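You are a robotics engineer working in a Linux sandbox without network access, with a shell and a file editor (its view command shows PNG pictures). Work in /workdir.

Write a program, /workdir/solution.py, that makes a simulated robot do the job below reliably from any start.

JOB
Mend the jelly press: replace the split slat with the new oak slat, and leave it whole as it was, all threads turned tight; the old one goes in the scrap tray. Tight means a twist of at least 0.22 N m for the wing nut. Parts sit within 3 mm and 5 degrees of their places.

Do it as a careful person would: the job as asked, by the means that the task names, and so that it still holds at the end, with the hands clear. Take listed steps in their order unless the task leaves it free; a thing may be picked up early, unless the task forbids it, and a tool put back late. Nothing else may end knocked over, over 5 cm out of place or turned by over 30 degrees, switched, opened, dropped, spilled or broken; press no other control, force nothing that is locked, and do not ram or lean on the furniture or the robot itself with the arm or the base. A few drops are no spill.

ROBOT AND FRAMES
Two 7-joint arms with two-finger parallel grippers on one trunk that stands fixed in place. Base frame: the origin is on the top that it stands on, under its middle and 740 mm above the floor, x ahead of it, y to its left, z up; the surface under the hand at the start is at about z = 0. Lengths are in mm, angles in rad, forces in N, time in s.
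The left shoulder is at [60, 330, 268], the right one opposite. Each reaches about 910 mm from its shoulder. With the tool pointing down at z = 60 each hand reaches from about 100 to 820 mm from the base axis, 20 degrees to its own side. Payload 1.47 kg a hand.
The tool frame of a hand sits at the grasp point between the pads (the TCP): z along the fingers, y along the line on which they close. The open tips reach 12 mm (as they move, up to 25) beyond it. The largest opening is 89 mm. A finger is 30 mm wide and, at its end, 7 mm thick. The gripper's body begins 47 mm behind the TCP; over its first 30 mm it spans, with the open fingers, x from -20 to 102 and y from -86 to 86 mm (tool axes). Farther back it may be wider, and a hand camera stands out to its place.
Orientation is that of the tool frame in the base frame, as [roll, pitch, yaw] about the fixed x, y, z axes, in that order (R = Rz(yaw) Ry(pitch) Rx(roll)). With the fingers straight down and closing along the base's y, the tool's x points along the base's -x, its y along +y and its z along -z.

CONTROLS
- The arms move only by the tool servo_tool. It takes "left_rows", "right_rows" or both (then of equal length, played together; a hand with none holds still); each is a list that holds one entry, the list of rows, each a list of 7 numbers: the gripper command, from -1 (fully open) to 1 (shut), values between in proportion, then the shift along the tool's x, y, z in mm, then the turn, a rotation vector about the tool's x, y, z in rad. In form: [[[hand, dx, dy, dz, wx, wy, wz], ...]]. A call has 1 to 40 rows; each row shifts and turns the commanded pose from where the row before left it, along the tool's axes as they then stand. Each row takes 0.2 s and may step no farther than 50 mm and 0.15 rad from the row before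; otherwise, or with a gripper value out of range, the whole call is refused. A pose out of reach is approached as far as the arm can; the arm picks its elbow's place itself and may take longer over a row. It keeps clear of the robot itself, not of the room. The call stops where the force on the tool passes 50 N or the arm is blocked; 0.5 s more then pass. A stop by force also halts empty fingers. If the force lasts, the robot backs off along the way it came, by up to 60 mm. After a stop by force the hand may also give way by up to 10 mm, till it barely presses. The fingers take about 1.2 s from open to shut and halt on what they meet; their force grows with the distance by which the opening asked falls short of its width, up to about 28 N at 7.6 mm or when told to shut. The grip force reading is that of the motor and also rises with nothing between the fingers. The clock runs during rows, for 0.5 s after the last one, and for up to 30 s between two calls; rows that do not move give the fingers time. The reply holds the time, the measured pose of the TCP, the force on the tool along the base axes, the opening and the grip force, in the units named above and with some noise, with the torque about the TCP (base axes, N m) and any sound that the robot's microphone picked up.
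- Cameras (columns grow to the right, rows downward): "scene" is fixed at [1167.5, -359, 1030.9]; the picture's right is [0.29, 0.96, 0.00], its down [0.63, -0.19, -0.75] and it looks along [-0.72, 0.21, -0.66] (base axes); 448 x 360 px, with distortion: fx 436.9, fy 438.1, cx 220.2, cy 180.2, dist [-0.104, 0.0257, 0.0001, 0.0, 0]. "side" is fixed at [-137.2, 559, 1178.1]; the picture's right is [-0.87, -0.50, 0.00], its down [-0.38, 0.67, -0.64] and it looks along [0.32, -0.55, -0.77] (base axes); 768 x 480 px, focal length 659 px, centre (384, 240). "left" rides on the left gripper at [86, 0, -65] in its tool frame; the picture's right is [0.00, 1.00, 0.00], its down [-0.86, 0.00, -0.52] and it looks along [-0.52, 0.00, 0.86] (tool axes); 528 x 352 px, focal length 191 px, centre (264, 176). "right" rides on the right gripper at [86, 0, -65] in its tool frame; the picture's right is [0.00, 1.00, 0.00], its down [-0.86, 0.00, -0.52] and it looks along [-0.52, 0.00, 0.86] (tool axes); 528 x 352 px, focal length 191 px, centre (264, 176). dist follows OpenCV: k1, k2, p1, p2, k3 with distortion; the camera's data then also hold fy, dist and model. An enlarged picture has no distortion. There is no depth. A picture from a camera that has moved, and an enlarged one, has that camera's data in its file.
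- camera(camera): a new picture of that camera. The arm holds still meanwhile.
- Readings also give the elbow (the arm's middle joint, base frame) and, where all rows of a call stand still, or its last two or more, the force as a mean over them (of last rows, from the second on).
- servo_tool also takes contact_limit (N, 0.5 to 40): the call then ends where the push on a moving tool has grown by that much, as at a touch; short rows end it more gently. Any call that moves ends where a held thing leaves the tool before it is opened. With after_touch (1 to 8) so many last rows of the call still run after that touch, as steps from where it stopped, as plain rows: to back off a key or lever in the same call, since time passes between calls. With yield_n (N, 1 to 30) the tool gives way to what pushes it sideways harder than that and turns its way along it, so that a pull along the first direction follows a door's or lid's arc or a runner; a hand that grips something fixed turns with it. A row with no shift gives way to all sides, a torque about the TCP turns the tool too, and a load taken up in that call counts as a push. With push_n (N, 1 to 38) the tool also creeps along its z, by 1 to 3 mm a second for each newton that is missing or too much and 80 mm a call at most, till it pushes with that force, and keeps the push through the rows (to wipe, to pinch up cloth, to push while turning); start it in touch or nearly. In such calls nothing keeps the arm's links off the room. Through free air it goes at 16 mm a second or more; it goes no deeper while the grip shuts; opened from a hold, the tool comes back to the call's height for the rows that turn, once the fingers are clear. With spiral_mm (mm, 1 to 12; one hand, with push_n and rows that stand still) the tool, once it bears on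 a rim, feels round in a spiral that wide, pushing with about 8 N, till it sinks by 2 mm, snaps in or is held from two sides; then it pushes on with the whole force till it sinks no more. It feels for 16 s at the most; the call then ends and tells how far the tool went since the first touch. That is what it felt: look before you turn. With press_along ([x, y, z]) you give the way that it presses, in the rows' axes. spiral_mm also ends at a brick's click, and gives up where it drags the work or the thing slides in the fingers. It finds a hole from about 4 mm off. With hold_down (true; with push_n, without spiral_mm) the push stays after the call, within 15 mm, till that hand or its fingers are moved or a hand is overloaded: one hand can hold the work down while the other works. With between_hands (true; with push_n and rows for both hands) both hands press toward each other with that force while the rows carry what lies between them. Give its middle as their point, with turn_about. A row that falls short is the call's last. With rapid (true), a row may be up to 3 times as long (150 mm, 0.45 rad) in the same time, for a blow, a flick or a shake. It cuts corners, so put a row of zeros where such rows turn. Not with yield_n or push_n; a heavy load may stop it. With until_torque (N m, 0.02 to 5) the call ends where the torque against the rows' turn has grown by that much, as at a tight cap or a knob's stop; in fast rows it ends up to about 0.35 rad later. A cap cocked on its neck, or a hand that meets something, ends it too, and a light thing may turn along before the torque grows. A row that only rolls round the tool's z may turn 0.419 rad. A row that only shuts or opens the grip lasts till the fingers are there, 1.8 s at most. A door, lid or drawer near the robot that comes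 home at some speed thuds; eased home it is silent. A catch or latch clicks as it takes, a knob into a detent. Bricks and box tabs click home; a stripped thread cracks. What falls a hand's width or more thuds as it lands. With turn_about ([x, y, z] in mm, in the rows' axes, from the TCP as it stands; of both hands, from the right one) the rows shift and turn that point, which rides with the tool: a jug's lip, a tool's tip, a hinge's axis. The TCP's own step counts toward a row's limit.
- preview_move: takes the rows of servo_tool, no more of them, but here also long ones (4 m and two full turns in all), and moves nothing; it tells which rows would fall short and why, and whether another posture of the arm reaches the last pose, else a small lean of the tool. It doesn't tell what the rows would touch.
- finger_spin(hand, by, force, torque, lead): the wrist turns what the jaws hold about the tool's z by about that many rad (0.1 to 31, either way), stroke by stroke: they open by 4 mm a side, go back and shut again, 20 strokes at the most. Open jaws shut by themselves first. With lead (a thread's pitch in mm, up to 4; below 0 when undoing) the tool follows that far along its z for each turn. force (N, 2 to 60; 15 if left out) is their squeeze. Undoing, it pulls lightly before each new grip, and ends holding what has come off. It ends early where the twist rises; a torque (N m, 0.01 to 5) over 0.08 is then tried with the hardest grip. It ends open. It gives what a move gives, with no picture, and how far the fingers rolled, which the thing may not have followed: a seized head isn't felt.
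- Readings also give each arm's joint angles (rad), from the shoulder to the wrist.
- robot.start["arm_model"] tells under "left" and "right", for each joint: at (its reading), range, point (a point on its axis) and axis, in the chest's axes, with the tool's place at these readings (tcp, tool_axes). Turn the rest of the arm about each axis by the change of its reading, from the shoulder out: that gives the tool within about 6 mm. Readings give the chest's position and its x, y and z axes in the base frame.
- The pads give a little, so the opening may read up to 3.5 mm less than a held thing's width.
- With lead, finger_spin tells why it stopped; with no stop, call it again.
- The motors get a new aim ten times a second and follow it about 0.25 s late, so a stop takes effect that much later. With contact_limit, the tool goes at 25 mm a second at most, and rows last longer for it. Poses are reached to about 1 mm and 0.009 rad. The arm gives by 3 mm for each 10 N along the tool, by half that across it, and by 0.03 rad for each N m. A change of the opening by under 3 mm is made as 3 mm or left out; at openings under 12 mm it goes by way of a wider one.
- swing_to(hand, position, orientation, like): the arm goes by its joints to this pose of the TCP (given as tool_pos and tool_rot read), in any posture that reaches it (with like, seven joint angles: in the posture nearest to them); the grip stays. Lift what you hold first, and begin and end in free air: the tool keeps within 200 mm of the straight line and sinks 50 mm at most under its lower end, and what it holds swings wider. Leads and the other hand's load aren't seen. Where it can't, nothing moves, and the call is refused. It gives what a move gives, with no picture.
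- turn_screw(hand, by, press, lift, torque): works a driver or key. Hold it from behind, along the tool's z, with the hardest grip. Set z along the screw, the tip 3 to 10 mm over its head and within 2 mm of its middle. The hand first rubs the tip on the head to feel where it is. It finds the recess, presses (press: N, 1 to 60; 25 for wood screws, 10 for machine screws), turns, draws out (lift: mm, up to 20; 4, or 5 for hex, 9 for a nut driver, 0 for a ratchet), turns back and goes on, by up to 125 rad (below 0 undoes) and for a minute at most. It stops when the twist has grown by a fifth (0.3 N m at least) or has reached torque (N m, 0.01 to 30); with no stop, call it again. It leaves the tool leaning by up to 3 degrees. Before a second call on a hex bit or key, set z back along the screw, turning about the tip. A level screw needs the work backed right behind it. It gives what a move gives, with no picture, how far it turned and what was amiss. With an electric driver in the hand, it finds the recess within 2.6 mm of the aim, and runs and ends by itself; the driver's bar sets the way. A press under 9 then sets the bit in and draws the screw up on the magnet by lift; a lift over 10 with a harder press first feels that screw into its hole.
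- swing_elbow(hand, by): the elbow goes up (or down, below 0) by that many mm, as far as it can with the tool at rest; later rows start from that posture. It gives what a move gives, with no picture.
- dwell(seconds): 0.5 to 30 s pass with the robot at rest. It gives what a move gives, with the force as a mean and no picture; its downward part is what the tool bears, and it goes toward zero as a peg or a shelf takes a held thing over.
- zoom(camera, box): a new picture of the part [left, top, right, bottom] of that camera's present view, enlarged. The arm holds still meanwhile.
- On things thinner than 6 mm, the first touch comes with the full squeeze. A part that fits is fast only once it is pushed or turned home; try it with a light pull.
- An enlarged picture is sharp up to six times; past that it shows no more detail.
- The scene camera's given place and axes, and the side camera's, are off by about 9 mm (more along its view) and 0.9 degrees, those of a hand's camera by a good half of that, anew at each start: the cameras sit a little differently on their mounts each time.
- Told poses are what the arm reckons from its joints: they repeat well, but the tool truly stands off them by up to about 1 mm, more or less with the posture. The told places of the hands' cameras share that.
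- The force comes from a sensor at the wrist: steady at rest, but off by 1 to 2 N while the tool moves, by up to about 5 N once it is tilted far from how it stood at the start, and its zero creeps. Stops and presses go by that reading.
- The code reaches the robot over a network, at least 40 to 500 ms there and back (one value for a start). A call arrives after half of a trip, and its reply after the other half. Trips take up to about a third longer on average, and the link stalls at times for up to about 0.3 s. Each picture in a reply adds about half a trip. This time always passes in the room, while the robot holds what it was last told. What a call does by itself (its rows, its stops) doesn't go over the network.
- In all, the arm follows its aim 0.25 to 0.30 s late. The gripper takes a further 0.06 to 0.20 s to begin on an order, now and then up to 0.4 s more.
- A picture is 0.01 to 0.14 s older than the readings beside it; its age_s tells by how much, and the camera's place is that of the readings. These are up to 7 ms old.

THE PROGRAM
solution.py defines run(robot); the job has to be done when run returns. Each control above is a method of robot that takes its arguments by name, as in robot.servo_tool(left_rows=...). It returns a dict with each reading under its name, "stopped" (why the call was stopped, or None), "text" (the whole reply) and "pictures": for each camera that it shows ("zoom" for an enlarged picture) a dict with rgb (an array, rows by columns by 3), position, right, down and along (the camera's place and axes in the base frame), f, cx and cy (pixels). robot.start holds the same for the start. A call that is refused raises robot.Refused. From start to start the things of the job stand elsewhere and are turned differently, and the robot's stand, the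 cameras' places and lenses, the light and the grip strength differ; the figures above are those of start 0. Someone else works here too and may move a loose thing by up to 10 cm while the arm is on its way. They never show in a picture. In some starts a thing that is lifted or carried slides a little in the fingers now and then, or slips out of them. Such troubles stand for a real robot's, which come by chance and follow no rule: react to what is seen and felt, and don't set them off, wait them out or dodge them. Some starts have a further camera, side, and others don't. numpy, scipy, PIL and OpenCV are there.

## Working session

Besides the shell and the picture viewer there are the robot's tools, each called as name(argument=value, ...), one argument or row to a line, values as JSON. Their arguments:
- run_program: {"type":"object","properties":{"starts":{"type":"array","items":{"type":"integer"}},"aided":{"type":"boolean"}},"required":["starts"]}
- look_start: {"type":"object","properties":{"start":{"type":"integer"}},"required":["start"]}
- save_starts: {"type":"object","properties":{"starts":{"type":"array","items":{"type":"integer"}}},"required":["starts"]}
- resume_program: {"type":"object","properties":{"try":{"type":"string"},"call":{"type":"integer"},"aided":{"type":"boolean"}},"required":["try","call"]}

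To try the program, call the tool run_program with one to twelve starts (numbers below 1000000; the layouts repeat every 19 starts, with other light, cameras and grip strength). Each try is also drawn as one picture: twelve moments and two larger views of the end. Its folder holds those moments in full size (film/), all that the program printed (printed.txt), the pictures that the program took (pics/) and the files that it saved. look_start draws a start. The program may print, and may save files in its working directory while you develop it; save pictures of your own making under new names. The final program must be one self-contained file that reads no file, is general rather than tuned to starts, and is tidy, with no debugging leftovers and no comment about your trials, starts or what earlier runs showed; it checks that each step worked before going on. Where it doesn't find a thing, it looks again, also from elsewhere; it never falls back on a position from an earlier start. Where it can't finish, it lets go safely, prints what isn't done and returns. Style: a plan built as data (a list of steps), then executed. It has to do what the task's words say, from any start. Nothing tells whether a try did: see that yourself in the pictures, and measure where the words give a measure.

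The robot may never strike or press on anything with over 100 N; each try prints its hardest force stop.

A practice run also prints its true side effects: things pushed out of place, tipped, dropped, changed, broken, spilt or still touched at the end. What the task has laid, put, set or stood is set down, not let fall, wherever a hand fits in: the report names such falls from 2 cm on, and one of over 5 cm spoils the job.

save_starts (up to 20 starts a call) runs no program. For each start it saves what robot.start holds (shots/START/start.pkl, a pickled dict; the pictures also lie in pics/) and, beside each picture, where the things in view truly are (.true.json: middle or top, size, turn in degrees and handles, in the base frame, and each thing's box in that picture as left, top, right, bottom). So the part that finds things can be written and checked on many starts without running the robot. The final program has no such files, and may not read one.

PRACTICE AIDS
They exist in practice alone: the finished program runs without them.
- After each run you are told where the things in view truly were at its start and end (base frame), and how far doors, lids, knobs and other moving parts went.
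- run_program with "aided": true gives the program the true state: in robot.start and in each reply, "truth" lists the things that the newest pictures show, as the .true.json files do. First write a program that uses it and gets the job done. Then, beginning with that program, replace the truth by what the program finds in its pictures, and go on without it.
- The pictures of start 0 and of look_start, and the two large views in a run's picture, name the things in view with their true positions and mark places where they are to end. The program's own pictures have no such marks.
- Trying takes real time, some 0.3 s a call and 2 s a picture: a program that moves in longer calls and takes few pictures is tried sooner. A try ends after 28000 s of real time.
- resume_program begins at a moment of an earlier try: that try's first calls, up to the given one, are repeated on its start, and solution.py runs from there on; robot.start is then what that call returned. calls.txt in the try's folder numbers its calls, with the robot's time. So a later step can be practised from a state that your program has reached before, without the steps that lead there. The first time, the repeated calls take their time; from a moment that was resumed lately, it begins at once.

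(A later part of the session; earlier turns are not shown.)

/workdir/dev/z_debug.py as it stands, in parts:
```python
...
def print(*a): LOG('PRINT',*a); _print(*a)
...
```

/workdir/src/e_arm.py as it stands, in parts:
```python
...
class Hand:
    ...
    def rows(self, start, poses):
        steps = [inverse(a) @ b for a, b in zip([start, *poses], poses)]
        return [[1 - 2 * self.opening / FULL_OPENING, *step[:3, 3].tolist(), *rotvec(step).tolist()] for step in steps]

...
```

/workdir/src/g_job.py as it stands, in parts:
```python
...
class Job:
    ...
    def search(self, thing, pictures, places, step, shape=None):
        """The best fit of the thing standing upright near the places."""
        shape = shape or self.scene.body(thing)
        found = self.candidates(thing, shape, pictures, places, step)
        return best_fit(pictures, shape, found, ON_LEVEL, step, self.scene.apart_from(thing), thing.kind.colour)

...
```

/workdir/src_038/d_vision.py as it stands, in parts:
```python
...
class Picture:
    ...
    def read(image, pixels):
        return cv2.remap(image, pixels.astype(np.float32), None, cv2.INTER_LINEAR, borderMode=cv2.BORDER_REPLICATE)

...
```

```bash
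cd /workdir && cat dev/show.sh; dev/show.sh 042_start131 300 372 | cut -c1-200
```

```text
#!/bin/bash
awk -v a=$2 -v b=$3 '$1>=a && $1<=b' runs/$1/log.txt | grep -v "preview every" | sed 's/stopped in row/STOP/; s/(right hand): the//; s/force on the tool changed.*//; s/second wing nut/nut2/g; s/first wing nut/nut1/g; s/contact_limit/cl/; s/  */ /g' | cut -c1-${4:-170}; echo
 300 t473 n19 g1.00 [252.5 131.9 126.7] J [ 0.67 0.26 0.53 2.07 -0.17 0.85 -0.12] F [-0.1, -0.1, -1.5] Tz -0.01 w 19.2 {'cl': 3.0} STOP 19 
 301 t474 n5 g1.00 [251.8 132. 126.5] J [ 0.67 0.26 0.53 2.08 -0.17 0.85 -0.12] F [-0.2, 0.3, -1.3] Tz 0.0 w 19.2 {'cl': 3.0} STOP 4 
 302 t476 n1 g0.43 [251.8 132.1 126.6] J [ 0.67 0.26 0.53 2.08 -0.17 0.85 -0.12] F [-0.1, 0.2, 0.0] Tz 0.0 w 24.7 
 303 t477 n1 g0.15 [251.8 132. 126.5] J [ 0.67 0.26 0.53 2.08 -0.17 0.85 -0.12] F [-0.1, 0.0, 0.2] Tz 0.0 w 37.9 
 304 t478 n3 g0.15 [252.2 131.5 156.2] J [ 0.65 0.2 0.55 2.04 -0.13 0.92 -0.15] F [0.4, -0.3, 0.2] Tz 0.0 w 37.9 
 305 t479 n1 g0.15 [252.3 131.6 176.7] J [ 0.65 0.17 0.55 2.01 -0.11 0.98 -0.17] F [0.5, 0.0, 0.5] Tz 0.0 w 37.9 
 306 FIT fit_near hoop 0.89/0.87 193 col 0.99 [298.02 124.65 96.32] y-113.79 t0.14 d [ 0.15 -0.03 -0.17] 0.1s
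 308 t480 n1 g0.28 [252.5 131.5 176.8] J [ 0.65 0.17 0.55 2.01 -0.11 0.98 -0.17] F [0.4, -0.2, 0.2] Tz 0.0 w 31.9 
 309 t483 n9 g0.28 [185.6 -16.3 173.7] J [ 0.64 -0.44 0.53 2.57 0.26 0.97 -0.02] F [0.8, 0.2, 0.2] Tz 0.0 w 31.9 
 310 t487 n18 g0.28 [185.3 -16.9 84.1] J [ 0.6 -0.21 0.61 2.7 0.2 0.63 0.04] F [0.3, 0.1, 0.2] Tz 0.01 w 31.9 {'cl': 8} 
 311 FIT fit_near nut1 0.89/0.84 150 col 0.85 [184.46 -16.71 11.87] y-122.63 t0.07 d [-0.08 -0.27 -0.13] 0.1s
 312 t488 n1 g0.28 [185.9 -17.9 64. ] J [ 0.58 -0.14 0.63 2.71 0.15 0.55 0.08] F [0.0, 0.4, 0.4] Tz 0.0 w 31.9 
 313 t489 n1 g0.28 [184.2 -16.7 63.7] J [ 0.58 -0.14 0.64 2.71 0.15 0.55 0.08] F [0.1, -0.1, 0.3] Tz 0.0 w 31.9 
 314 t491 n9 g0.28 [184.2 -16.7 39.4] J [ 0.55 -0.03 0.65 2.72 0.04 0.45 0.17] F [0.5, 0.3, 0.1] Tz 0.0 w 31.9 {'cl': 5} 
 315 t493 n1 g1.00 [184.3 -16.8 39.3] J [ 0.55 -0.04 0.65 2.73 0.06 0.44 0.14] F [0.1, -0.3, 0.4] Tz 0.01 w 17.3 
 316 t495 n7 g1.00 [185.1 -16.6 68.1] J [ 0.59 -0.15 0.63 2.71 0.18 0.56 0.06] F [0.1, -0.4, -0.4] Tz 0.0 w 17.3 {'cl': 15} 
 319 t498 n6 g1.00 [173.7 -14.2 175.4] J [ 0.66 -0.46 0.54 2.58 0.28 0.98 -0.01] F [0.2, -0.3, -0.2] Tz 0.0 w 17.3 
 320 FIT measure_held nut1 0.84/0.72 151 [173.79 -14.07 148.27] y-122.67 t1.05 d [ 0.05 -0.04 0.3 ] 0.2s
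 321 t504 n25 g1.00 [173.2 -14.3 49.9] J [ 0.56 -0.09 0.69 2.73 0.09 0.49 0.17] F [-0.1, 0.2, 0.1] Tz 0.01 w 17.3 {'cl': 8} 
 322 t506 n12 g1.00 [173.5 -14.3 39.5] J [ 0.55 -0.04 0.69 2.73 0.02 0.45 0.21] F [-0.1, -0.3, 1.2] Tz 0.01 w 17.3 {'cl': 3.0} STOP 9 
 323 t507 n5 g1.00 [173.5 -14.1 39.5] J [ 0.55 -0.04 0.69 2.73 0.02 0.45 0.22] F [0.1, 0.0, 0.7] Tz -0.01 w 17.3 {'cl': 3.0} STOP 2 
 324 t509 n1 g0.48 [173.5 -14.1 39.4] J [ 0.55 -0.04 0.69 2.73 0.02 0.45 0.22] F [0.0, -0.1, 0.5] Tz 0.0 w 23.3 
 325 t510 n1 g0.28 [173.5 -14.1 39.4] J [ 0.55 -0.04 0.69 2.73 0.02 0.45 0.22] F [-0.2, 0.1, 0.3] Tz 0.0 w 31.9 
 326 t511 n3 g0.28 [173.2 -14.4 69.8] J [ 0.59 -0.17 0.67 2.71 0.17 0.57 0.11] F [-0.1, -0.2, -0.1] Tz 0.0 w 31.9 
 327 t512 n1 g0.28 [172.5 -14. 89.7] J [ 0.61 -0.24 0.65 2.7 0.22 0.66 0.07] F [0.0, -0.4, 0.0] Tz 0.0 w 31.9 
 328 FIT fit_near nut1 0.92/0.91 169 col 0.82 [174.1 -14.22 11.88] y-122.84 t0.07 d [ 0.46 0.57 -0.12] 0.1s
 330 t515 n10 g0.28 [232.9 -61.3 175.6] J [ 0.52 -0.66 0.54 2.75 0.31 0.85 0.33] F [0.3, 0.2, 0.6] Tz 0.0 w 31.9 
 331 t519 n19 g0.28 [233.2 -61.1 82.4] J [ 0.46 -0.38 0.68 2.88 0.31 0.45 0.39] F [0.0, 0.0, 0.6] Tz 0.0 w 31.9 {'cl': 8} 
 332 FIT fit_near nut2 0.89/0.84 157 col 0.85 [241.99 -56.27 11.84] y-153.78 t0.09 d [ 0.17 0.16 -0.16] 0.1s
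 333 t520 n1 g0.28 [237.1 -59. 63.4] J [ 0.39 -0.28 0.73 2.88 0.25 0.35 0.43] F [0.2, 0.3, 0.3] Tz 0.0 w 31.9 
 334 t521 n1 g0.28 [235.2 -59.2 63.4] J [ 0.39 -0.28 0.73 2.88 0.25 0.35 0.43] F [0.3, -0.2, 0.2] Tz 0.01 w 31.9 
 335 t522 n1 g0.28 [236.8 -59. 63.5] J [ 0.39 -0.28 0.73 2.88 0.25 0.34 0.43] F [0.4, -0.2, 0.3] Tz 0.01 w 31.9 
 336 t523 n1 g0.28 [236.8 -59.1 63.5] J [ 0.39 -0.28 0.73 2.88 0.25 0.34 0.43] F [0.2, 0.2, 0.5] Tz 0.0 w 31.9 
 337 t525 n8 g0.28 [238.8 -58. 46.9] J [ 0.3 -0.19 0.8 2.88 0.14 0.26 0.5 ] F [0.3, -0.4, 1.3] Tz -0.01 w 31.9 {'cl': 5} STOP 8 
 338 t526 n1 g0.28 [235.8 -59.2 63.4] J [ 0.38 -0.28 0.74 2.88 0.23 0.34 0.45] F [0.0, 0.4, 0.4] Tz -0.02 w 31.9 
 338 PRINT nut2: the fingers met something beside the nut2
 339 t528 n7 g0.28 [234.4 -58.8 331. ] J [ 0.49 -0.74 0.41 2.36 0.21 1.32 0.32] F [-0.1, 0.1, 1.1] Tz 0.0 w 31.9 
 340 t530 n8 g0.28 [240.6 -55.5 299.6] J [ 0.6 -0.54 0.31 2.31 0.15 1.36 -0.15] F [0.4, -0.1, 0.1] Tz 0.0 w 31.9 
 341 FIT fit_near nut2 0.80/0.76 172 col 0.85 [241.32 -56.02 11.95] y-153.60 t0.09 d [-0.67 0.25 0.11] 0.1s
 342 t533 n9 g0.28 [295.6 125.9 299.7] J [ 0.64 0.14 0.5 1.69 -0.07 1.34 0.06] F [0.3, 0.0, 0.4] Tz 0.01 w 31.9 
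 343 FIT fit_near press 0.67/0.65 853 col 0.55 [297.55 124.65 12.11] y-113.78 t0.12 d [-0.13 0.02 -0.37] 0.2s
 344 t537 n14 g0.28 [ 311.1 -221.9 301.2] J [ 0.32 -0.72 0.07 2.44 0.04 1.42 -0.04] F [0.4, -0.2, 0.1] Tz 0.0 w 31.9 
 345 FIT fit_near scrap tray 0.74/0.71 293 col 0.91 [ 310.93 -223.87 11.01] y-3.11 t0.26 d [-0.75 -0.77 -0.99] 0.1s
 346 t539 n6 g0.28 [ 218.7 -155.2 300. ] J [ 0.54 -0.88 0.19 2.51 0.14 1.5 -0.18] F [0.1, -0.1, 0.1] Tz 0.0 w 31.9 
 347 FIT fit_near slat holder 0.80/0.77 113 col 0.99 [ 202.45 -157. 11.62] y86.54 t0.07 d [-0.17 -0.68 -0.38] 0.1s
 348 t540 n3 g0.28 [ 219. -155.4 300.1] J [ 0.54 -0.88 0.19 2.51 0.14 1.5 -0.18] F [0.2, -0.2, 0.1] Tz 0.0 w 31.9 
 349 FIT fit_near new slat 0.85/0.82 136 col 1.00 [ 202.49 -156.67 12.37] y86.84 t0.10 d [-0.13 -0.35 0.37] 0.1s
 350 t543 n8 g0.28 [316.3 -33.6 299.8] J [ 0.49 -0.32 0.32 2.14 0.1 1.3 -0.08] F [0.3, 0.3, 0.4] Tz 0.0 w 31.9 
 351 FIT fit_near yoke 0.81/0.76 443 col 0.46 [317.14 -34.75 12.17] y-113.71 t0.18 d [-0.18 0.39 -0.01] 0.1s
 352 t546 n13 g0.28 [ 358.6 -360.1 301.1] J [ 0.04 -0.62 -0.1 2.38 -0.06 1.38 0.07] F [-0.2, 0.5, 0.5] Tz 0.0 w 31.9 
 353 FIT fit_near collar 0.88/0.84 334 col 0.86 [ 357.95 -361.1 0.47] y-113.75 t0.14 d [-0.47 0.18 0.3 ] 0.1s
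 354 t550 n15 g0.28 [218.8 -12.9 300.1] J [ 0.61 -0.47 0.4 2.24 0.18 1.34 -0.17] F [-0.1, -0.4, 0.1] Tz 0.0 w 31.9 
 355 FIT fit_near nut1 0.78/0.74 180 col 0.90 [173.5 -14.07 11.81] y-122.66 t0.13 d [-0.6 0.15 -0.08] 0.1s
 357 t555 n21 g0.28 [241.6 -55.2 173. ] J [ 1.03 -0.41 -0.04 2.61 -0.02 0.94 -2.6 ] F [0.3, 0.4, 0.1] Tz 0.01 w 31.9 
 358 t559 n18 g0.28 [240.9 -55.8 82.7] J [ 1.03 -0.2 -0.04 2.73 -0.02 0.61 -2.6 ] F [0.7, -0.3, -0.2] Tz 0.01 w 31.9 {'cl': 8} 
 359 FIT fit_near nut2 0.87/0.81 148 col 0.82 [242.22 -56.07 11.53] y-153.99 t0.04 d [ 0.89 -0.05 -0.47] 0.1s
 360 t560 n1 g0.28 [242.8 -56.5 63. ] J [ 1.02 -0.14 -0.04 2.75 -0.02 0.53 -2.61] F [0.4, -0.2, 0.6] Tz 0.01 w 31.9 
 361 t561 n1 g0.28 [242.5 -56.2 62.9] J [ 1.02 -0.14 -0.04 2.75 -0.02 0.53 -2.6 ] F [0.5, -0.1, 0.4] Tz 0.01 w 31.9 
 362 t564 n9 g0.28 [241.7 -55.5 42.6] J [ 1.02 -0.07 -0.04 2.76 -0.01 0.45 -2.6 ] F [-0.3, -0.3, 0.9] Tz 0.01 w 31.9 {'cl': 5} STOP 9 
 363 t565 n1 g0.28 [242.6 -56. 63.8] J [ 1.02 -0.14 -0.04 2.74 -0.01 0.54 -2.61] F [-0.1, 0.2, 0.3] Tz 0.01 w 31.9 
 363 PRINT nut2: the fingers met something beside the nut2
 364 t567 n7 g0.28 [242.7 -55.4 329.5] J [ 1.02 -0.5 -0.02 2.22 -0.01 1.43 -2.6 ] F [0.3, 0.1, 0.5] Tz 0.0 w 31.9 
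 365 t572 n22 g0.28 [243. -54.9 301.3] J [ 0.47 -0.56 0.4 2.29 0.21 1.38 -0.21] F [-0.2, 0.1, 0.2] Tz 0.0 w 31.9 
 366 FIT fit_near nut2 0.78/0.71 169 col 0.88 [241.19 -55.99 11.69] y-153.68 t0.02 d [-1.02 0.09 0.15] 0.1s
 367 t575 n9 g0.28 [298.6 125. 300. ] J [ 0.51 0.15 0.63 1.68 -0.09 1.34 0.07] F [-0.1, 0.0, 0.3] Tz 0.01 w 31.9 
 368 FIT fit_near press 0.69/0.66 860 col 0.60 [297.8 124.53 11.95] y-113.78 t0.13 d [ 0.24 -0.11 -0.16] 0.2s
 369 t578 n14 g0.28 [ 311. -223.3 301.7] J [ 0.21 -0.72 0.14 2.44 0.09 1.43 -0.1 ] F [-0.1, 0.1, 0.5] Tz 0.0 w 31.9 
 370 FIT fit_near scrap tray 0.77/0.74 294 col 0.91 [ 311.02 -224.22 10.8 ] y-3.09 t0.47 d [ 0.09 -0.35 -0.21] 0.1s
 371 t580 n6 g0.28 [ 220. -156.4 300.6] J [ 0.44 -0.89 0.25 2.51 0.19 1.51 -0.24] F [0.2, -0.2, 0.7] Tz 0.0 w 31.9 
 372 FIT fit_near slat holder 0.81/0.77 113 col 0.99 [ 202.28 -157.2 11.7 ] y86.52 t0.15 d [-0.18 -0.2 0.08] 0.1s
```

```bash
cd /workdir && dev/show.sh 042_start125 268 305 | cut -c1-200; for s in 116 117 125 126 127 128 129 130 131 132 133 135; do echo == $s $(grep -c SWING runs/042_start$s/log.txt); grep "SWING" runs/042_start$s/log.txt | cut -c1-150; done
```

```text
 268 FIT fit_near hoop 0.91/0.88 197 col 0.93 [162.75 158.38 0.07] y-12.76 t0.16 d [0.73 0.27 0.07] 0.1s
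 268 TRUE cage hoop (163.0, 159.0, 9.0) -13.0 0
 268 === STEP 8 find the split slat
 269 t461 n15 g0.15 [348.9 -19. 289.5] J [ 0.52 -0.19 0.27 2.06 0.06 1.26 -2.06] F [-0.4, -0.4, -0.7] Tz -0.03 w 37.5 
 270 FIT fit_near press 0.77/0.76 1362 col 0.62 [347.17 -18.88 12.61] y-72.41 t0.11 d [-0.63 0.04 0.61] 0.3s
 270 === STEP 9 lay the split slat in the scrap tray
 272 t464 n1 g0.55 [348.6 -18.9 289.4] J [ 0.52 -0.19 0.27 2.06 0.06 1.26 -2.06] F [-0.5, -0.3, -0.7] Tz -0.03 w 19.5 
 273 t466 n10 g0.55 [304.1 -32.2 173.4] J [ 0.46 -0.23 0.41 2.43 0.12 0.93 -1.09] F [-0.5, -0.5, -0.6] Tz -0.02 w 19.5 
 274 t468 n4 g0.55 [304.2 -32.1 158. ] J [ 0.46 -0.2 0.41 2.45 0.11 0.88 -1.09] F [-0.4, -0.1, -0.5] Tz -0.02 w 19.5 {'cl': 8} 
 275 FIT fit_near split slat 0.86/0.72 95 col 0.86 [303.49 -32.42 28.96] y-72.41 t0.17 d [0.15 0.34 0.27] 0.1s
 276 t469 n1 g0.55 [304.4 -32.1 138.5] J [ 0.46 -0.16 0.42 2.48 0.1 0.82 -1.08] F [-0.4, -0.3, -0.6] Tz -0.03 w 19.5 
 277 t470 n1 g0.55 [304.2 -32. 138.7] J [ 0.46 -0.16 0.42 2.48 0.09 0.82 -1.06] F [-0.4, -0.3, -0.7] Tz -0.03 w 19.5 
 278 t472 n8 g0.55 [304.1 -32.3 115.8] J [ 0.46 -0.11 0.43 2.51 0.07 0.74 -1.04] F [-0.5, -0.4, -0.4] Tz -0.02 w 19.5 {'cl': 5} 
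 279 t474 n1 g1.00 [304.1 -32.4 115.7] J [ 0.46 -0.11 0.43 2.51 0.07 0.73 -1.04] F [-0.5, -0.4, -0.4] Tz -0.02 w 8.1 
 280 t476 n7 g1.00 [304.5 -32.5 143.5] J [ 0.46 -0.18 0.42 2.48 0.09 0.83 -1.06] F [-0.5, -0.5, -0.6] Tz -0.02 w 8.1 {'cl': 15} 
 281 t479 n13 g1.00 [ 422.5 -232.9 229.3] J [ 0.21 -0.32 0.04 2.36 0.02 1.1 -1.21] F [-0.5, -0.2, -0.6] Tz -0.02 w 8.1 
 282 FIT fit_near scrap tray 0.71/0.68 285 col 0.87 [ 422.26 -231.98 13.65] y0.34 t0.16 d [-0.69 0.33 1.65] 0.1s
 283 FIT measure_held split slat 0.76/0.74 110 [ 421.84 -232.95 139.3 ] y-96.10 t0.19 d [-0.35 -0.59 -3.27] 0.1s
 285 t484 n16 g1.00 [ 388.2 -266.7 143.8] J [ 0.65 -0.72 -1.01 3.02 1.62 0.46 -2.68] F [-0.6, -0.3, -0.4] Tz -0.06 w 8.1 
 286 t488 n14 g1.00 [ 388.4 -266.2 76.4] J [ 1.2 -0.32 -1.62 2.94 1.84 0.83 -3.05] F [-0.6, -0.2, -0.3] Tz -0.06 w 8.1 {'cl': 8} 
 287 t493 n27 g1.00 [ 388.5 -266.5 59. ] J [ 2.27 -0.13 -2.67 2.92 1.91 1.1 -3.06] F [-0.9, -0.2, 0.2] Tz -0.04 w 8.1 {'cl': 3.0} STOP 20 
 288 t494 n10 g1.00 [ 388.7 -266.7 58.9] J [ 2.27 -0.13 -2.67 2.92 1.91 1.1 -3.06] F [-0.5, -0.1, 1.2] Tz -0.07 w 8.1 {'cl': 3.0} STOP 4 
 289 t495 n1 g0.71 [ 388. -266.1 59. ] J [ 2.27 -0.12 -2.67 2.93 1.91 1.1 -3.06] F [-0.6, -0.3, -0.3] Tz -0.06 w 12.9 
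 290 t497 n1 g0.46 [ 388.1 -266.1 59. ] J [ 2.27 -0.12 -2.67 2.93 1.91 1.1 -3.06] F [-0.6, -0.2, -0.3] Tz -0.06 w 24.0 
 291 t499 n7 g0.46 [ 389.4 -266.1 140.5] J [ 2.67 0.4 -2.99 3.04 1.8 1.07 -2.61] F [-0.5, -0.2, 0.0] Tz -0.06 w 24.0 ["right hand out of reach, approached as far as the a
 291 PRINT split slat: the arm was held up on its way
 292 t500 n1 g0.55 [ 389.2 -265.8 140.3] J [ 2.67 0.4 -2.99 3.04 1.8 1.07 -2.61] F [-0.6, -0.2, -0.3] Tz -0.06 w 20.1 
 293 t501 n5 g0.55 [ 389.2 -265.7 140.3] J [ 2.67 0.4 -2.99 3.04 1.8 1.07 -2.61] F [-0.6, -0.3, -0.3] Tz -0.06 w 20.1 ["right hand out of reach, approached as far as the 
 294 t502 n7 g0.55 [ 389.2 -265.8 140.3] J [ 2.67 0.4 -2.99 3.04 1.8 1.07 -2.61] F [-0.5, -0.3, -0.3] Tz -0.05 w 20.1 ["right hand out of reach, approached as far as the 
 294 SWING drift 2.99 [ 2.67 0.4 -2.99 3.04 1.8 1.07 -2.61] [ 389.2 -265.8 140.3] y46.01 t111.99
 295 swung [ 0.19 -0.43 0. 1.9 0. 1.67 0. ] [ 389. -265.6 420.1] y11.00 t179.82 None 505.9
 296 t508 n7 g0.55 [ 418.6 -235.9 299.5] J [ 0.22 -0.36 0.04 2.19 0.01 1.32 -0.01] F [-0.3, -0.7, -0.6] Tz -0.01 w 20.1 
 297 FIT fit_near split slat 0.81/0.36 120 col 0.94 [ 446.48 -204.17 23.99] y-147.43 t72.60 d [-0.61 2.82 -1.35] 0.1s
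 298 t511 n10 g0.55 [346.3 -18.6 300. ] J [ 0.47 -0.2 0.32 2.04 0.07 1.29 -0.06] F [-0.3, -0.5, -0.5] Tz -0.03 w 20.1 
 299 FIT fit_near press 0.67/0.65 1469 col 0.57 [347.38 -18.88 12.29] y-72.54 t0.10 d [ 0.21 0. -0.31] 0.3s
 300 t514 n10 g0.55 [ 421.9 -232.7 300.5] J [ 0.21 -0.35 0.04 2.18 0.02 1.31 -0.02] F [-0.5, -0.4, -0.5] Tz -0.03 w 20.1 
 301 FIT fit_near scrap tray 0.76/0.74 414 col 0.88 [ 421.97 -232.59 12.45] y0.28 t0.35 d [-0.29 -0.61 -1.2 ] 0.1s
 302 t517 n7 g0.55 [ 308.1 -172.5 300.6] J [ 0.36 -0.65 0.15 2.39 0.09 1.4 -0.1 ] F [-0.3, -0.4, -0.4] Tz -0.03 w 20.1 
 303 FIT fit_near slat holder 0.75/0.68 112 col 1.00 [ 308.66 -172.35 12.18] y90.10 t0.05 d [-0.2 -0.21 0.18] 0.1s
 304 t519 n3 g0.55 [ 308.3 -172.5 300.5] J [ 0.36 -0.65 0.15 2.39 0.09 1.4 -0.1 ] F [-0.2, -0.5, -0.5] Tz -0.02 w 20.1 
 305 FIT fit_near new slat 0.87/0.83 120 col 1.00 [ 308.77 -172.23 12.21] y90.22 t0.02 d [-0.09 -0.09 0.21] 0.1s

== 116 1
 337 SWING drift 1.40 [ 2.46 -0.61 -0.92  1.73 -0.48  1.79  0.33] [247.1   7.1 420.4] y69.10 t179.49
== 117 0
== 125 1
 294 SWING drift 2.99 [ 2.67  0.4  -2.99  3.04  1.8   1.07 -2.61] [ 389.2 -265.8  140.3] y46.01 t111.99
== 126 0
== 127 0
== 128 1
 262 SWING drift 0.89 [ 0.53 -1.06 -0.41  2.21 -0.39  1.7  -1.55] [ 294.3 -419.6  420.8] y98.72 t166.22
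== 129 0
== 130 0
== 131 1
 507 SWING drift 1.11 [-0.02 -0.58  0.73  1.83  0.38  1.75 -0.41] [221.8 -13.8 421.1] y63.31 t179.73
== 132 0
== 133 1
 277 SWING drift 0.86 [ 0.34 -1.07 -0.36  2.23 -0.39  1.71 -1.38] [ 270.1 -451.3  420.4] y79.87 t166.39
== 135 1
 366 SWING drift 1.42 [ 2.49 -0.62 -0.92  1.72 -0.49  1.81  0.35] [245.2   7.  420.8] y68.53 t179.48
```

```bash
cd /workdir && cat > /tmp/scrapj.py <<'E'
import re,glob,numpy as np
for f in sorted(glob.glob('runs/0[34]*/log.txt')):
    L=open(f).read().split('\n')
    on=False; rows=[]
    for l in L:
        if '=== STEP 9' in l: on=True
        if '=== STEP 10' in l: break
        m=re.search(r'\[([^\]]*)\] J \[([^\]]*)\]',l)
        if on and m: rows.append((np.array(m.group(1).split(),float),np.array(m.group(2).split(),float)))
    if not rows: continue
    k=int(np.argmin([r[0][2] for r in rows])); p,J=rows[k]
    n=int(re.search(r'start(\d+)',f).group(1))
    print(f[5:17],n%19,'d',round(np.hypot(p[0]-60,p[1]+330)),p,J,'max|J3|',max(abs(r[1][2]) for r in rows))
E
python /tmp/scrapj.py | sort -k2 -n
```

```text
042_start133 0 d 298 [ 338.4 -224.2   57.2] [ 0.65  0.4  -0.99  2.75  1.45  1.54 -3.02] max|J3| 1.06
042_start116 2 d 236 [ 288.  -270.4   58. ] [ 0.18 -1.53 -2.38  3.02 -1.17  0.98 -1.47] max|J3| 2.38
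042_start135 2 d 236 [ 288.5 -270.    57.9] [ 0.16 -1.55 -2.39  3.02 -1.2   1.01 -1.46] max|J3| 2.39
042_start117 3 d 257 [ 308.4 -264.8   58. ] [ 0.96 -0.92 -1.94  2.94  0.18  0.61 -2.28] max|J3| 1.94
042_start125 11 d 335 [ 388.7 -266.7   58.9] [ 2.27 -0.13 -2.67  2.92  1.91  1.1  -3.06] max|J3| 2.99
042_start126 12 d 306 [ 361.3 -274.4   59.9] [ 1.33 -0.76 -1.97  2.72  0.58  0.74 -2.49] max|J3| 1.97
042_start127 13 d 303 [ 358.3 -276.    58.4] [ 1.2  -0.96 -1.96  2.75  0.25  0.65 -2.26] max|J3| 1.96
042_start128 14 d 335 [ 364.6 -191.    58.4] [ 0.59  0.26 -0.78  2.82  1.71  1.36 -2.97] max|J3| 0.81
042_start129 15 d 271 [ 330.7 -333.9   58.6] [ 0.33 -1.66 -2.21  2.85 -1.05  0.92 -1.39] max|J3| 2.21
042_start130 16 d 356 [ 413.8 -373.3   57.8] [ 0.14  0.62 -0.88  2.38  1.34  1.72 -2.95] max|J3| 1.15
042_start131 17 d 256 [ 309.  -268.8   58.9] [ 0.86 -1.47 -2.03  2.75 -0.69  0.97 -1.63] max|J3| 2.03
042_start132 18 d 369 [ 391.1 -166.5   57.3] [ 1.48 -1.43 -1.96  2.95  0.38 -0.26 -2.25] max|J3| 1.96
```

```bash
cd /workdir && cat dev/z_debug.py; cat dev/lib.py; ls dev; ls shots | head -50 | tr '\n' ' '
```

```text
# ---- development hooks
import time as _time, pickle as _pickle, sys as _sys
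np.set_printoptions(precision=2,suppress=True,linewidth=250)
_log=open('log.txt','w'); _N=[0]; _J=[None]
def LOG(*a):
    _log.write('%4d '%_N[0]+' '.join(map(str,a))+'\n'); _log.flush()
def _pp(T): return '%s y%.2f t%.2f'%(T[:3,3],np.degrees(yaw_of(T)),np.degrees(tilt_of(T)))
class _Robot:
    def __init__(s,r): s._r=r; s.start=r.start; s.Refused=r.Refused; s.truth=r.start.get('truth')
    def __getattr__(s,n):
        f=getattr(s._r,n)
        def call(**k):
            _N[0]+=1; r=f(**k)
            if r.get('truth'): s.truth=r['truth']
            if n=='servo_tool' and 'right_rows' in k:
                o={a:b for a,b in k.items() if 'rows' not in a}; rows=k['right_rows'][0]
                extra=[l for l in r['text'].split('\n') if not l.startswith(('stopped','left_','right_','chest','clock','left joints','right joints','head'))]
                LOG('   t%.0f'%r['clock'],'n%d'%len(rows),'g%.2f'%rows[0][0],np.array(r['right_tool_pos']),'J',np.array(r['right_joint angles']),'F',r['right_wrist_force'],'Tz',r['right_ft_torque'][2],'w',r['right_grip_width'],o or '',(r['stopped'] or '')[:90],extra or '')
            elif n=='preview_move': LOG('   preview',r['text'][:200])
            return r
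        return call
def _draw(pictures,shape,pose,others,tag):
    for i,p in enumerate(pictures[:2]):
        im=np.clip(p.rgb,0,255).astype(np.uint8).copy(); idx=p.outline(shape,pose,others,700)
        if len(idx):
            pts,px,nr=p.trace(shape,pose,idx); w=p.edges_near(px,nr,max(.4*p.scale_at(pts.mean(0)),1))[1]
            for q,ww in zip(px,w): cv2.circle(im,tuple(np.round(q*16).astype(int)),12,(0,255,0) if ww else (0,200,255),-1,cv2.LINE_AA,4)
        cv2.putText(im,'%d %s'%(_N[0],tag),(3,15),0,.5,(255,255,0),1)
        cv2.imwrite('fit_%04d_%d.jpg'%(_N[0],i),im[...,::-1])
_best_fit=best_fit
def best_fit(pictures,shape,found,play,step,others=(),colour=None,tries=6):
    t0=_time.time(); f=_best_fit(pictures,shape,found,play,step,others,colour,tries)
    fr=_sys._getframe(1); th=fr.f_locals.get('thing'); tag='%s %s %.2f/%.2f'%(fr.f_code.co_name,th.name if th else '',f.share,f.weakest)
    d=f.pose[:3,3]-th.pose[:3,3] if th and th.local is not None else ''
    if fr.f_code.co_name=='search_fallen':
        for t in _J[0].robot.truth or ():
            if 'centre' in t and t['name'].split()[-1]==th.name.split()[-1] and (t['name']!='oak slat' or t['centre'][2]!=68): LOG('      NOW',t['name'],t['centre'],t['yaw'],t['tilt'])
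        LOG('      mid',moved(f.pose,th.kind.shape.middle))
    LOG('FIT',tag,f.count,'col %.2f'%colour_share(pictures,shape,f.pose,colour,others)[0] if colour and f.count else '',_pp(f.pose),'d',d,'%.1fs'%(_time.time()-t0))
    if f.count: _draw(pictures,shape,f.pose,others,tag)
    return f
import copyreg as _cr, io as _io, base64 as _b64
_KINDS={k:v for k,v in globals().items() if isinstance(v,Kind)}
class _P(_pickle.Pickler):
    def persistent_id(s,o):
        if isinstance(o,_Robot): return 'robot'
        if isinstance(o,Kind): return next(k for k,v in _KINDS.items() if v is o)
        if isinstance(o,type) and o.__name__ in globals() and globals()[o.__name__] is o: return 'C:'+o.__name__
class _U(_pickle.Unpickler):
    def persistent_load(s,p): return s.robot if p=='robot' else globals()[p[2:]] if p[:2]=='C:' else _KINDS[p]
_RESUME=None
_plan=plan
def plan(job):
    _J[0]=job; out=[]; first=0
    if _RESUME:
        u=_U(_io.BytesIO(_b64.b64decode(_RESUME))); u.robot=job.robot; first,n,d,nuts=u.load(); view=job.eyes.view
        job.__dict__.update(d); job.eyes.view=view; job.hand.reply=job.robot.start; _N[0]+=n
    for i,(name,action,*args) in enumerate(_plan(job)):
        def step(*a,i=i,name=name,action=action):
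            LOG('=== STEP',i,name); _STEP[0]=i; _SEED[0]=int(abs(job.robot.start['right_tool_pos'][0])*1000+job.robot.start['pictures']['right']['rgb'].sum()%1000)
            view,r1,r2=job.eyes.view,job.hand.reply,job.idle_hand.reply; job.eyes.view=job.hand.reply=job.idle_hand.reply=None
            with open('state_%02d_call%d.pkl'%(i,_N[0]),'wb') as f: _P(f).dump((i,_N[0],job.__dict__,None))
            job.eyes.view,job.hand.reply,job.idle_hand.reply=view,r1,r2
            action(*a)
            for t in job.robot.truth or ():
                if 'centre' in t and (t['name']!='oak slat' or t['tilt']):
                    key=(t['name'],tuple(t['centre']),t['yaw'],t['tilt'])
                    if key not in _SEEN: _SEEN.add(key); LOG('      TRUE',*key)
        if i>=first: out.append((name,step,*args))
    return out
_SEEN=set()
_run=run
def run(robot):
    r=_Robot(robot)
    if _RESUME:
        a=r.dwell(seconds=0.5); r.start=dict(a); r.start['pictures']=r.camera(camera='right')['pictures']
    try: _run(r)
    except Exception:
        import traceback; LOG(traceback.format_exc()); raise
    LOG('=== END')

_DROPS={}; _SHIFTS={}; _STEP=[None]; _SEED=[0]
_bring=Job.bring
def bring(self,thing,deliver):
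    sh=_SHIFTS.pop(_STEP[0],None)
    if sh:
        th=getattr(self.scene,sh[0]) if sh[0] else thing; rng=np.random.default_rng(_SEED[0]+_STEP[0]); a=rng.uniform(0,6.28)
        th.put(self.scene.grounded(shift(*(sh[1]*np.array([np.cos(a),np.sin(a)])))@th.pose@turn(z=rng.uniform(-.3,.3)))); LOG('INJECT belief shift',th.name,_pp(th.pose))
    return _bring(self,thing,deliver)
Job.bring=bring
_cross=Job.cross
def cross(self,goal):
    h=self.hand
    if self.held and _STEP[0] in _DROPS and span(h.aim,goal)>40:
        fr=_DROPS.pop(_STEP[0]); poses=self.route(goal)
        if fr is None: fr=np.random.default_rng(_SEED[0]+_STEP[0]+_N[0]).uniform(.1,1.)
        k=min(len(poses),max(1,int(round(fr*len(poses))))); rows=h.rows(h.aim,poses[:k+1])[:38]
        rows[-1][0]=rows[-2][0]=-.4; rows.append([-.4]+[0]*6)
        h.reply=self.robot.servo_tool(right_rows=[rows]); h.aim=h.pose; LOG('INJECT drop',self.held.name,_pp(self.held.pose))
        h.play([h.aim])
    return _cross(self,goal)
Job.cross=cross
_print=print
def print(*a): LOG('PRINT',*a); _print(*a)
_swing=Hand.swing
def swing(self,goal):
    LOG('SWING drift %.2f'%self.drift,self.reading('joint angles'),_pp(self.pose)); _swing(self,goal); LOG('   swung',self.reading('joint angles'),_pp(self.pose),self.reply['stopped'],self.reply['clock'])
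Hand.swing=swing
import glob,json,pickle,os,time,numpy as np,cv2
np.set_printoptions(precision=2,suppress=True,linewidth=200)
for _f in sorted(glob.glob('/workdir/src/[a-y]_*.py')): exec(compile(open(_f).read(),_f,'exec'))
def load(run,n,mount=np.eye(4),blockers=()):
    f=glob.glob(f'/workdir/runs/{run}*/pics/{n:03d}_*.png')[0]
    d=json.load(open(f[:-4]+'.json')); d['rgb']=cv2.imread(f)[...,::-1]
    p=Picture(d,mount,blockers); p.name=f'{run}/{n}'; return p
def draw(p,things,others=(),k=2,crop=None):
    im=cv2.resize(np.clip(p.rgb,0,255).astype(np.uint8),None,fx=k,fy=k,interpolation=cv2.INTER_CUBIC)
    for i,(s,T) in enumerate(things):
        idx=p.outline(s,T,[*things[:i],*things[i+1:],*others])
        if not len(idx): continue
        pts,px,nr=p.trace(s,T,idx); w=p.edges_near(px,nr,max(.4*p.scale_at(pts.mean(0)),1))[1]
        for q,ww in zip(px,w): cv2.circle(im,tuple(np.round(((q+.5)*k-.5)*16).astype(int)),18,(0,255,0) if ww else (0,200,255),-1,cv2.LINE_AA,4)
    cv2.putText(im,getattr(p,'name',''),(3,15),0,.5,(255,255,0),1)
    return im
def sheet(ims,nx,out='pics/a.png'):
    ims=list(ims)
    while len(ims)%nx: ims.append(ims[0]*0)
    cv2.imwrite('/workdir/'+out,np.vstack([np.hstack(ims[i:i+nx]) for i in range(0,len(ims),nx)])[...,::-1])
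def pp(T): return '%s yaw %.2f tilt %.2f'%(T[:3,3],np.degrees(yaw_of(T)),np.degrees(tilt_of(T)))

def toolof(p): return p.told@inverse(CAM_NOM)
CAM_NOM=shift(86,0,-65); CAM_NOM[:3,:3]=np.c_[[0,1,0],[-.8542,0,-.52],[-.52,0,.8542]]
def loadall(run,w=89):
    ns=sorted({int(f.split('/')[-1][:3]) for f in glob.glob(f'/workdir/runs/{run}/pics/*.png')}-{0})
    P=[load(run,n) for n in ns]
    for p in P: p.blockers=[(hand_shape(w),toolof(p))]
    return P

class _U(pickle.Unpickler):
    def persistent_load(s,p): return None if p=='robot' else globals()[p[2:] if p[:2]=='C:' else p]
def state(run,step):
    f=glob.glob(f'/workdir/runs/{run}/state_{step:02d}_*.pkl')[0]
    i,n,d,_=_U(open(f,'rb')).load(); job=Job.__new__(Job); job.__dict__.update(d); return job

def pic_of_call(run,call):
    L=[l.split() for l in open(f'/workdir/runs/{run}/calls.txt')]
    later=sum(1 for l in L if l[-1] in('zoom','camera') and int(l[0])>call)
    ns=sorted({int(f.split('/')[-1].split('_')[0]) for f in glob.glob(f'/workdir/runs/{run}/pics/*.png')})
    return ns[-1-later]
D.json
base.py
cal0.npz
dims.py
ed.py
ex1.py
ex10.py
ex11.py
ex12.py
ex13.py
ex14.py
ex15.py
ex2.py
ex3.py
ex4.py
ex5.py
ex6.py
ex7.py
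ex8.py
ex9.py
fitstat.py
fitstat2.py
h_drop.py
h_grip.py
kin.py
lay_0.pkl
lay_1.pkl
lay_10.pkl
lay_11.pkl
lay_12.pkl
lay_13.pkl
lay_14.pkl
lay_15.pkl
lay_16.pkl
lay_17.pkl
lay_18.pkl
lay_2.pkl
lay_3.pkl
lay_4.pkl
lay_5.pkl
lay_6.pkl
lay_7.pkl
lay_8.pkl
lay_9.pkl
lib.py
lint.py
mont.py
ortho.py
show.sh
steps.sh
t1.py
t10.py
t11.py
t12.py
t13.py
t2.py
t3.py
t4.py
t5.py
t6.py
t7.py
t8.py
t9.py
trays.py
z_debug.py
0 1 10 11 12 13 14 15 16 17 18 2 3 4 5 6 7 8 9 
```

```bash
cd /workdir && grep -n "STEP 1[456]\|TRUE wing" runs/042_start125/log.txt | cut -c1-150; python - <<'E'
import re
L=open('/workdir/runs/042_start125/log.txt').read().split('\n')
i14=[i for i,l in enumerate(L) if 'STEP 14' in l][0]; i15=[i for i,l in enumerate(L) if 'STEP 15' in l][0]; i16=[i for i,l in enumerate(L) if 'STEP 16' in l][0]
for a in (i15,i16):
    print('\n'.join(re.sub(' +',' ',l)[:190] for l in L[a-18:a+1])); print()
E
```

```text
21:  15       TRUE wing nut (322.0, 65.0, 202.0) -72.0 0
22:  15       TRUE wing nut (375.0, -101.0, 202.0) -72.0 0
126: 111       TRUE wing nut (282.0, 148.0, 23.0) -72.0 0
224: 206       TRUE wing nut (462.0, 53.0, 23.0) 75.0 0
456: 414 === STEP 14 screw the second wing nut on tight
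575: 530       TRUE wing nut (281.0, 148.0, 23.0) -72.0 0
576: 530       TRUE wing nut (374.0, -101.0, 202.0) 37.0 0
577: 530 === STEP 15 screw the first wing nut on tight
694: 645       TRUE wing nut (322.0, 65.0, 202.0) -69.0 0
695: 645       TRUE wing nut (373.0, -101.0, 202.0) 37.0 0
696: 645 === STEP 16 look the press over
 517 t859 n1 g-0.03 [ 374.3 -100.6 220.3] J [ 0.55 -0.26 0.07 2.33 0.02 1.07 -1.58] F [-0.4, -0.6, -0.5] Tz -0.02 w 45.9 
 518 t860 n1 g-0.03 [ 373.5 -101.4 220. ] J [ 0.55 -0.26 0.08 2.33 0.01 1.07 -1.58] F [-0.4, -0.6, -0.6] Tz -0.02 w 45.9 
 519 t862 n1 g1.00 [ 373.6 -101.4 219.9] J [ 0.55 -0.26 0.08 2.33 0.01 1.07 -1.58] F [0.1, -0.3, -0.5] Tz 0.0 w 15.9 
 520 t864 n13 g1.00 [ 373.8 -101.3 220.1] J [ 0.36 -0.26 0.25 2.33 0.07 1.08 -0.05] F [-0.8, -0.5, 0.5] Tz -0.08 w 16.8 {'until_torque': 0.15} stopped in row 8 (right hand): the torque grew 
 521 t865 n1 g1.00 [ 373.8 -101.3 220.2] J [ 0.36 -0.26 0.26 2.33 0.07 1.08 -0. ] F [-0.4, -0.9, 0.2] Tz 0.04 w 16.8 
 522 t866 n1 g1.00 [ 374. -101.2 220.2] J [ 0.35 -0.26 0.26 2.33 0.07 1.08 0.04] F [-0.8, -1.0, 1.9] Tz 0.02 w 16.5 
 523 t866 n1 g1.00 [ 374.2 -101. 220.1] J [ 0.35 -0.26 0.26 2.33 0.07 1.08 0.09] F [-0.2, -1.5, 2.0] Tz -0.01 w 16.5 
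 524 t867 n1 g1.00 [ 374. -101.2 220.2] J [ 0.34 -0.27 0.27 2.33 0.08 1.08 0.14] F [-1.0, -1.4, 2.7] Tz -0.04 w 15.9 
 525 t868 n1 g1.00 [ 374. -101.1 220.2] J [ 0.34 -0.27 0.28 2.33 0.08 1.08 0.18] F [-0.7, -1.8, 2.5] Tz 0.3 w 15.9 
 526 t869 n1 g1.00 [ 374. -101.1 220.2] J [ 0.33 -0.27 0.28 2.33 0.08 1.08 0.22] F [-0.4, -1.8, 2.4] Tz 0.51 w 15.9 
 527 t870 n1 g1.00 [ 374. -101.1 220.2] J [ 0.33 -0.27 0.29 2.33 0.08 1.08 0.27] F [0.0, -2.0, 2.1] Tz 0.53 w 15.9 
 528 t872 n1 g-0.03 [ 373.6 -101.4 219.2] J [ 0.33 -0.27 0.29 2.33 0.08 1.07 0.28] F [-0.4, -0.9, -0.4] Tz -0.01 w 45.9 
 529 t873 n5 g-0.03 [ 373.3 -101.2 269.1] J [ 0.32 -0.3 0.28 2.22 0.08 1.22 0.28] F [-0.8, -0.6, -0.9] Tz -0.02 w 45.9 
 530 FIT fit_near second wing nut 0.82/0.79 153 col 0.55 [ 372.67 -101.42 191.12] y-143.13 t0.76 d [-0.91 -0.25 -0.32] 0.1s
 530 TRUE jelly press base (348.0, -18.0, 109.0) -73.0 0
 530 TRUE filling collar (348.0, -18.0, 123.0) -71.0 0
 530 TRUE wing nut (281.0, 148.0, 23.0) -72.0 0
 530 TRUE wing nut (374.0, -101.0, 202.0) 37.0 0
 530 === STEP 15 screw the first wing nut on tight

 630 t1046 n1 g-0.03 [321.5 64.5 220. ] J [ 0.51 0.02 0.48 2.04 -0.01 1.08 1.57] F [-0.7, -1.0, -0.3] Tz -0.02 w 45.9 
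 631 t1049 n8 g-0.03 [321.7 64.3 219.6] J [ 0.47 0.03 0.52 2.04 -0.01 1.09 -1.57] F [-0.8, -0.9, -0.4] Tz -0.02 w 45.9 
 632 t1050 n1 g-0.03 [321.5 64.4 219.6] J [ 0.47 0.03 0.52 2.04 -0.01 1.09 -1.56] F [-0.8, -0.7, -0.2] Tz -0.03 w 45.9 
 633 t1052 n1 g1.00 [321.6 64.6 219.5] J [ 0.47 0.03 0.52 2.04 -0.01 1.08 -1.57] F [0.0, 0.2, -0.4] Tz 0.0 w 15.9 
 634 t1053 n13 g1.00 [321.4 64.5 219.5] J [ 0.48 0.03 0.51 2.04 -0.01 1.08 -0.95] F [-0.9, -1.1, -0.3] Tz -0.18 w 15.9 {'until_torque': 0.15} stopped in row 4 (right hand): the torque grew b
 635 t1054 n1 g1.00 [321.4 64.4 219.5] J [ 0.48 0.02 0.51 2.04 -0.01 1.08 -0.91] F [-0.5, -1.4, -0.2] Tz 0.26 w 15.9 
 636 t1055 n1 g1.00 [321.4 64.4 219.5] J [ 0.48 0.02 0.51 2.04 -0.01 1.08 -0.87] F [-0.2, -1.1, -0.5] Tz 0.31 w 15.9 
 637 t1056 n1 g1.00 [321.4 64.4 219.5] J [ 0.48 0.02 0.51 2.04 -0.01 1.08 -0.82] F [0.0, -1.5, -0.2] Tz 0.27 w 15.9 
 638 t1056 n1 g1.00 [321.4 64.4 219.5] J [ 0.48 0.02 0.51 2.04 -0.01 1.08 -0.77] F [-0.4, -1.6, 0.0] Tz 0.36 w 15.9 
 639 t1057 n1 g1.00 [321.4 64.4 219.5] J [ 0.48 0.02 0.51 2.04 -0.01 1.08 -0.72] F [-0.1, -1.8, -0.1] Tz 0.31 w 16.5 
 640 t1058 n1 g1.00 [321.4 64.4 219.5] J [ 0.48 0.02 0.51 2.04 -0.01 1.08 -0.67] F [0.3, -1.6, -0.4] Tz 0.33 w 16.5 
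 641 t1059 n1 g1.00 [321.4 64.5 219.5] J [ 0.48 0.03 0.51 2.04 -0.01 1.08 -0.62] F [-0.5, -1.7, -0.3] Tz 0.63 w 16.5 
 642 t1060 n1 g1.00 [321.4 64.5 219.5] J [ 0.48 0.02 0.51 2.04 -0.01 1.08 -0.57] F [-0.7, -0.5, -0.5] Tz 0.71 w 16.5 
 643 t1062 n1 g-0.03 [321.4 64.5 219.5] J [ 0.48 0.02 0.51 2.04 -0.01 1.08 -0.55] F [-0.6, -1.1, -0.4] Tz -0.02 w 46.5 
 644 t1063 n5 g-0.03 [321.3 65.1 269.8] J [ 0.48 -0.01 0.5 1.93 0.01 1.22 -0.56] F [-0.5, -1.0, -0.5] Tz -0.03 w 46.5 
 645 FIT fit_near first wing nut 0.86/0.75 157 col 0.42 [321.19 64.1 190.73] y-69.69 t0.25 d [-0.06 -0.32 0.18] 0.1s
 645 TRUE wing nut (322.0, 65.0, 202.0) -69.0 0
 645 TRUE wing nut (373.0, -101.0, 202.0) 37.0 0
 645 === STEP 16 look the press over
```

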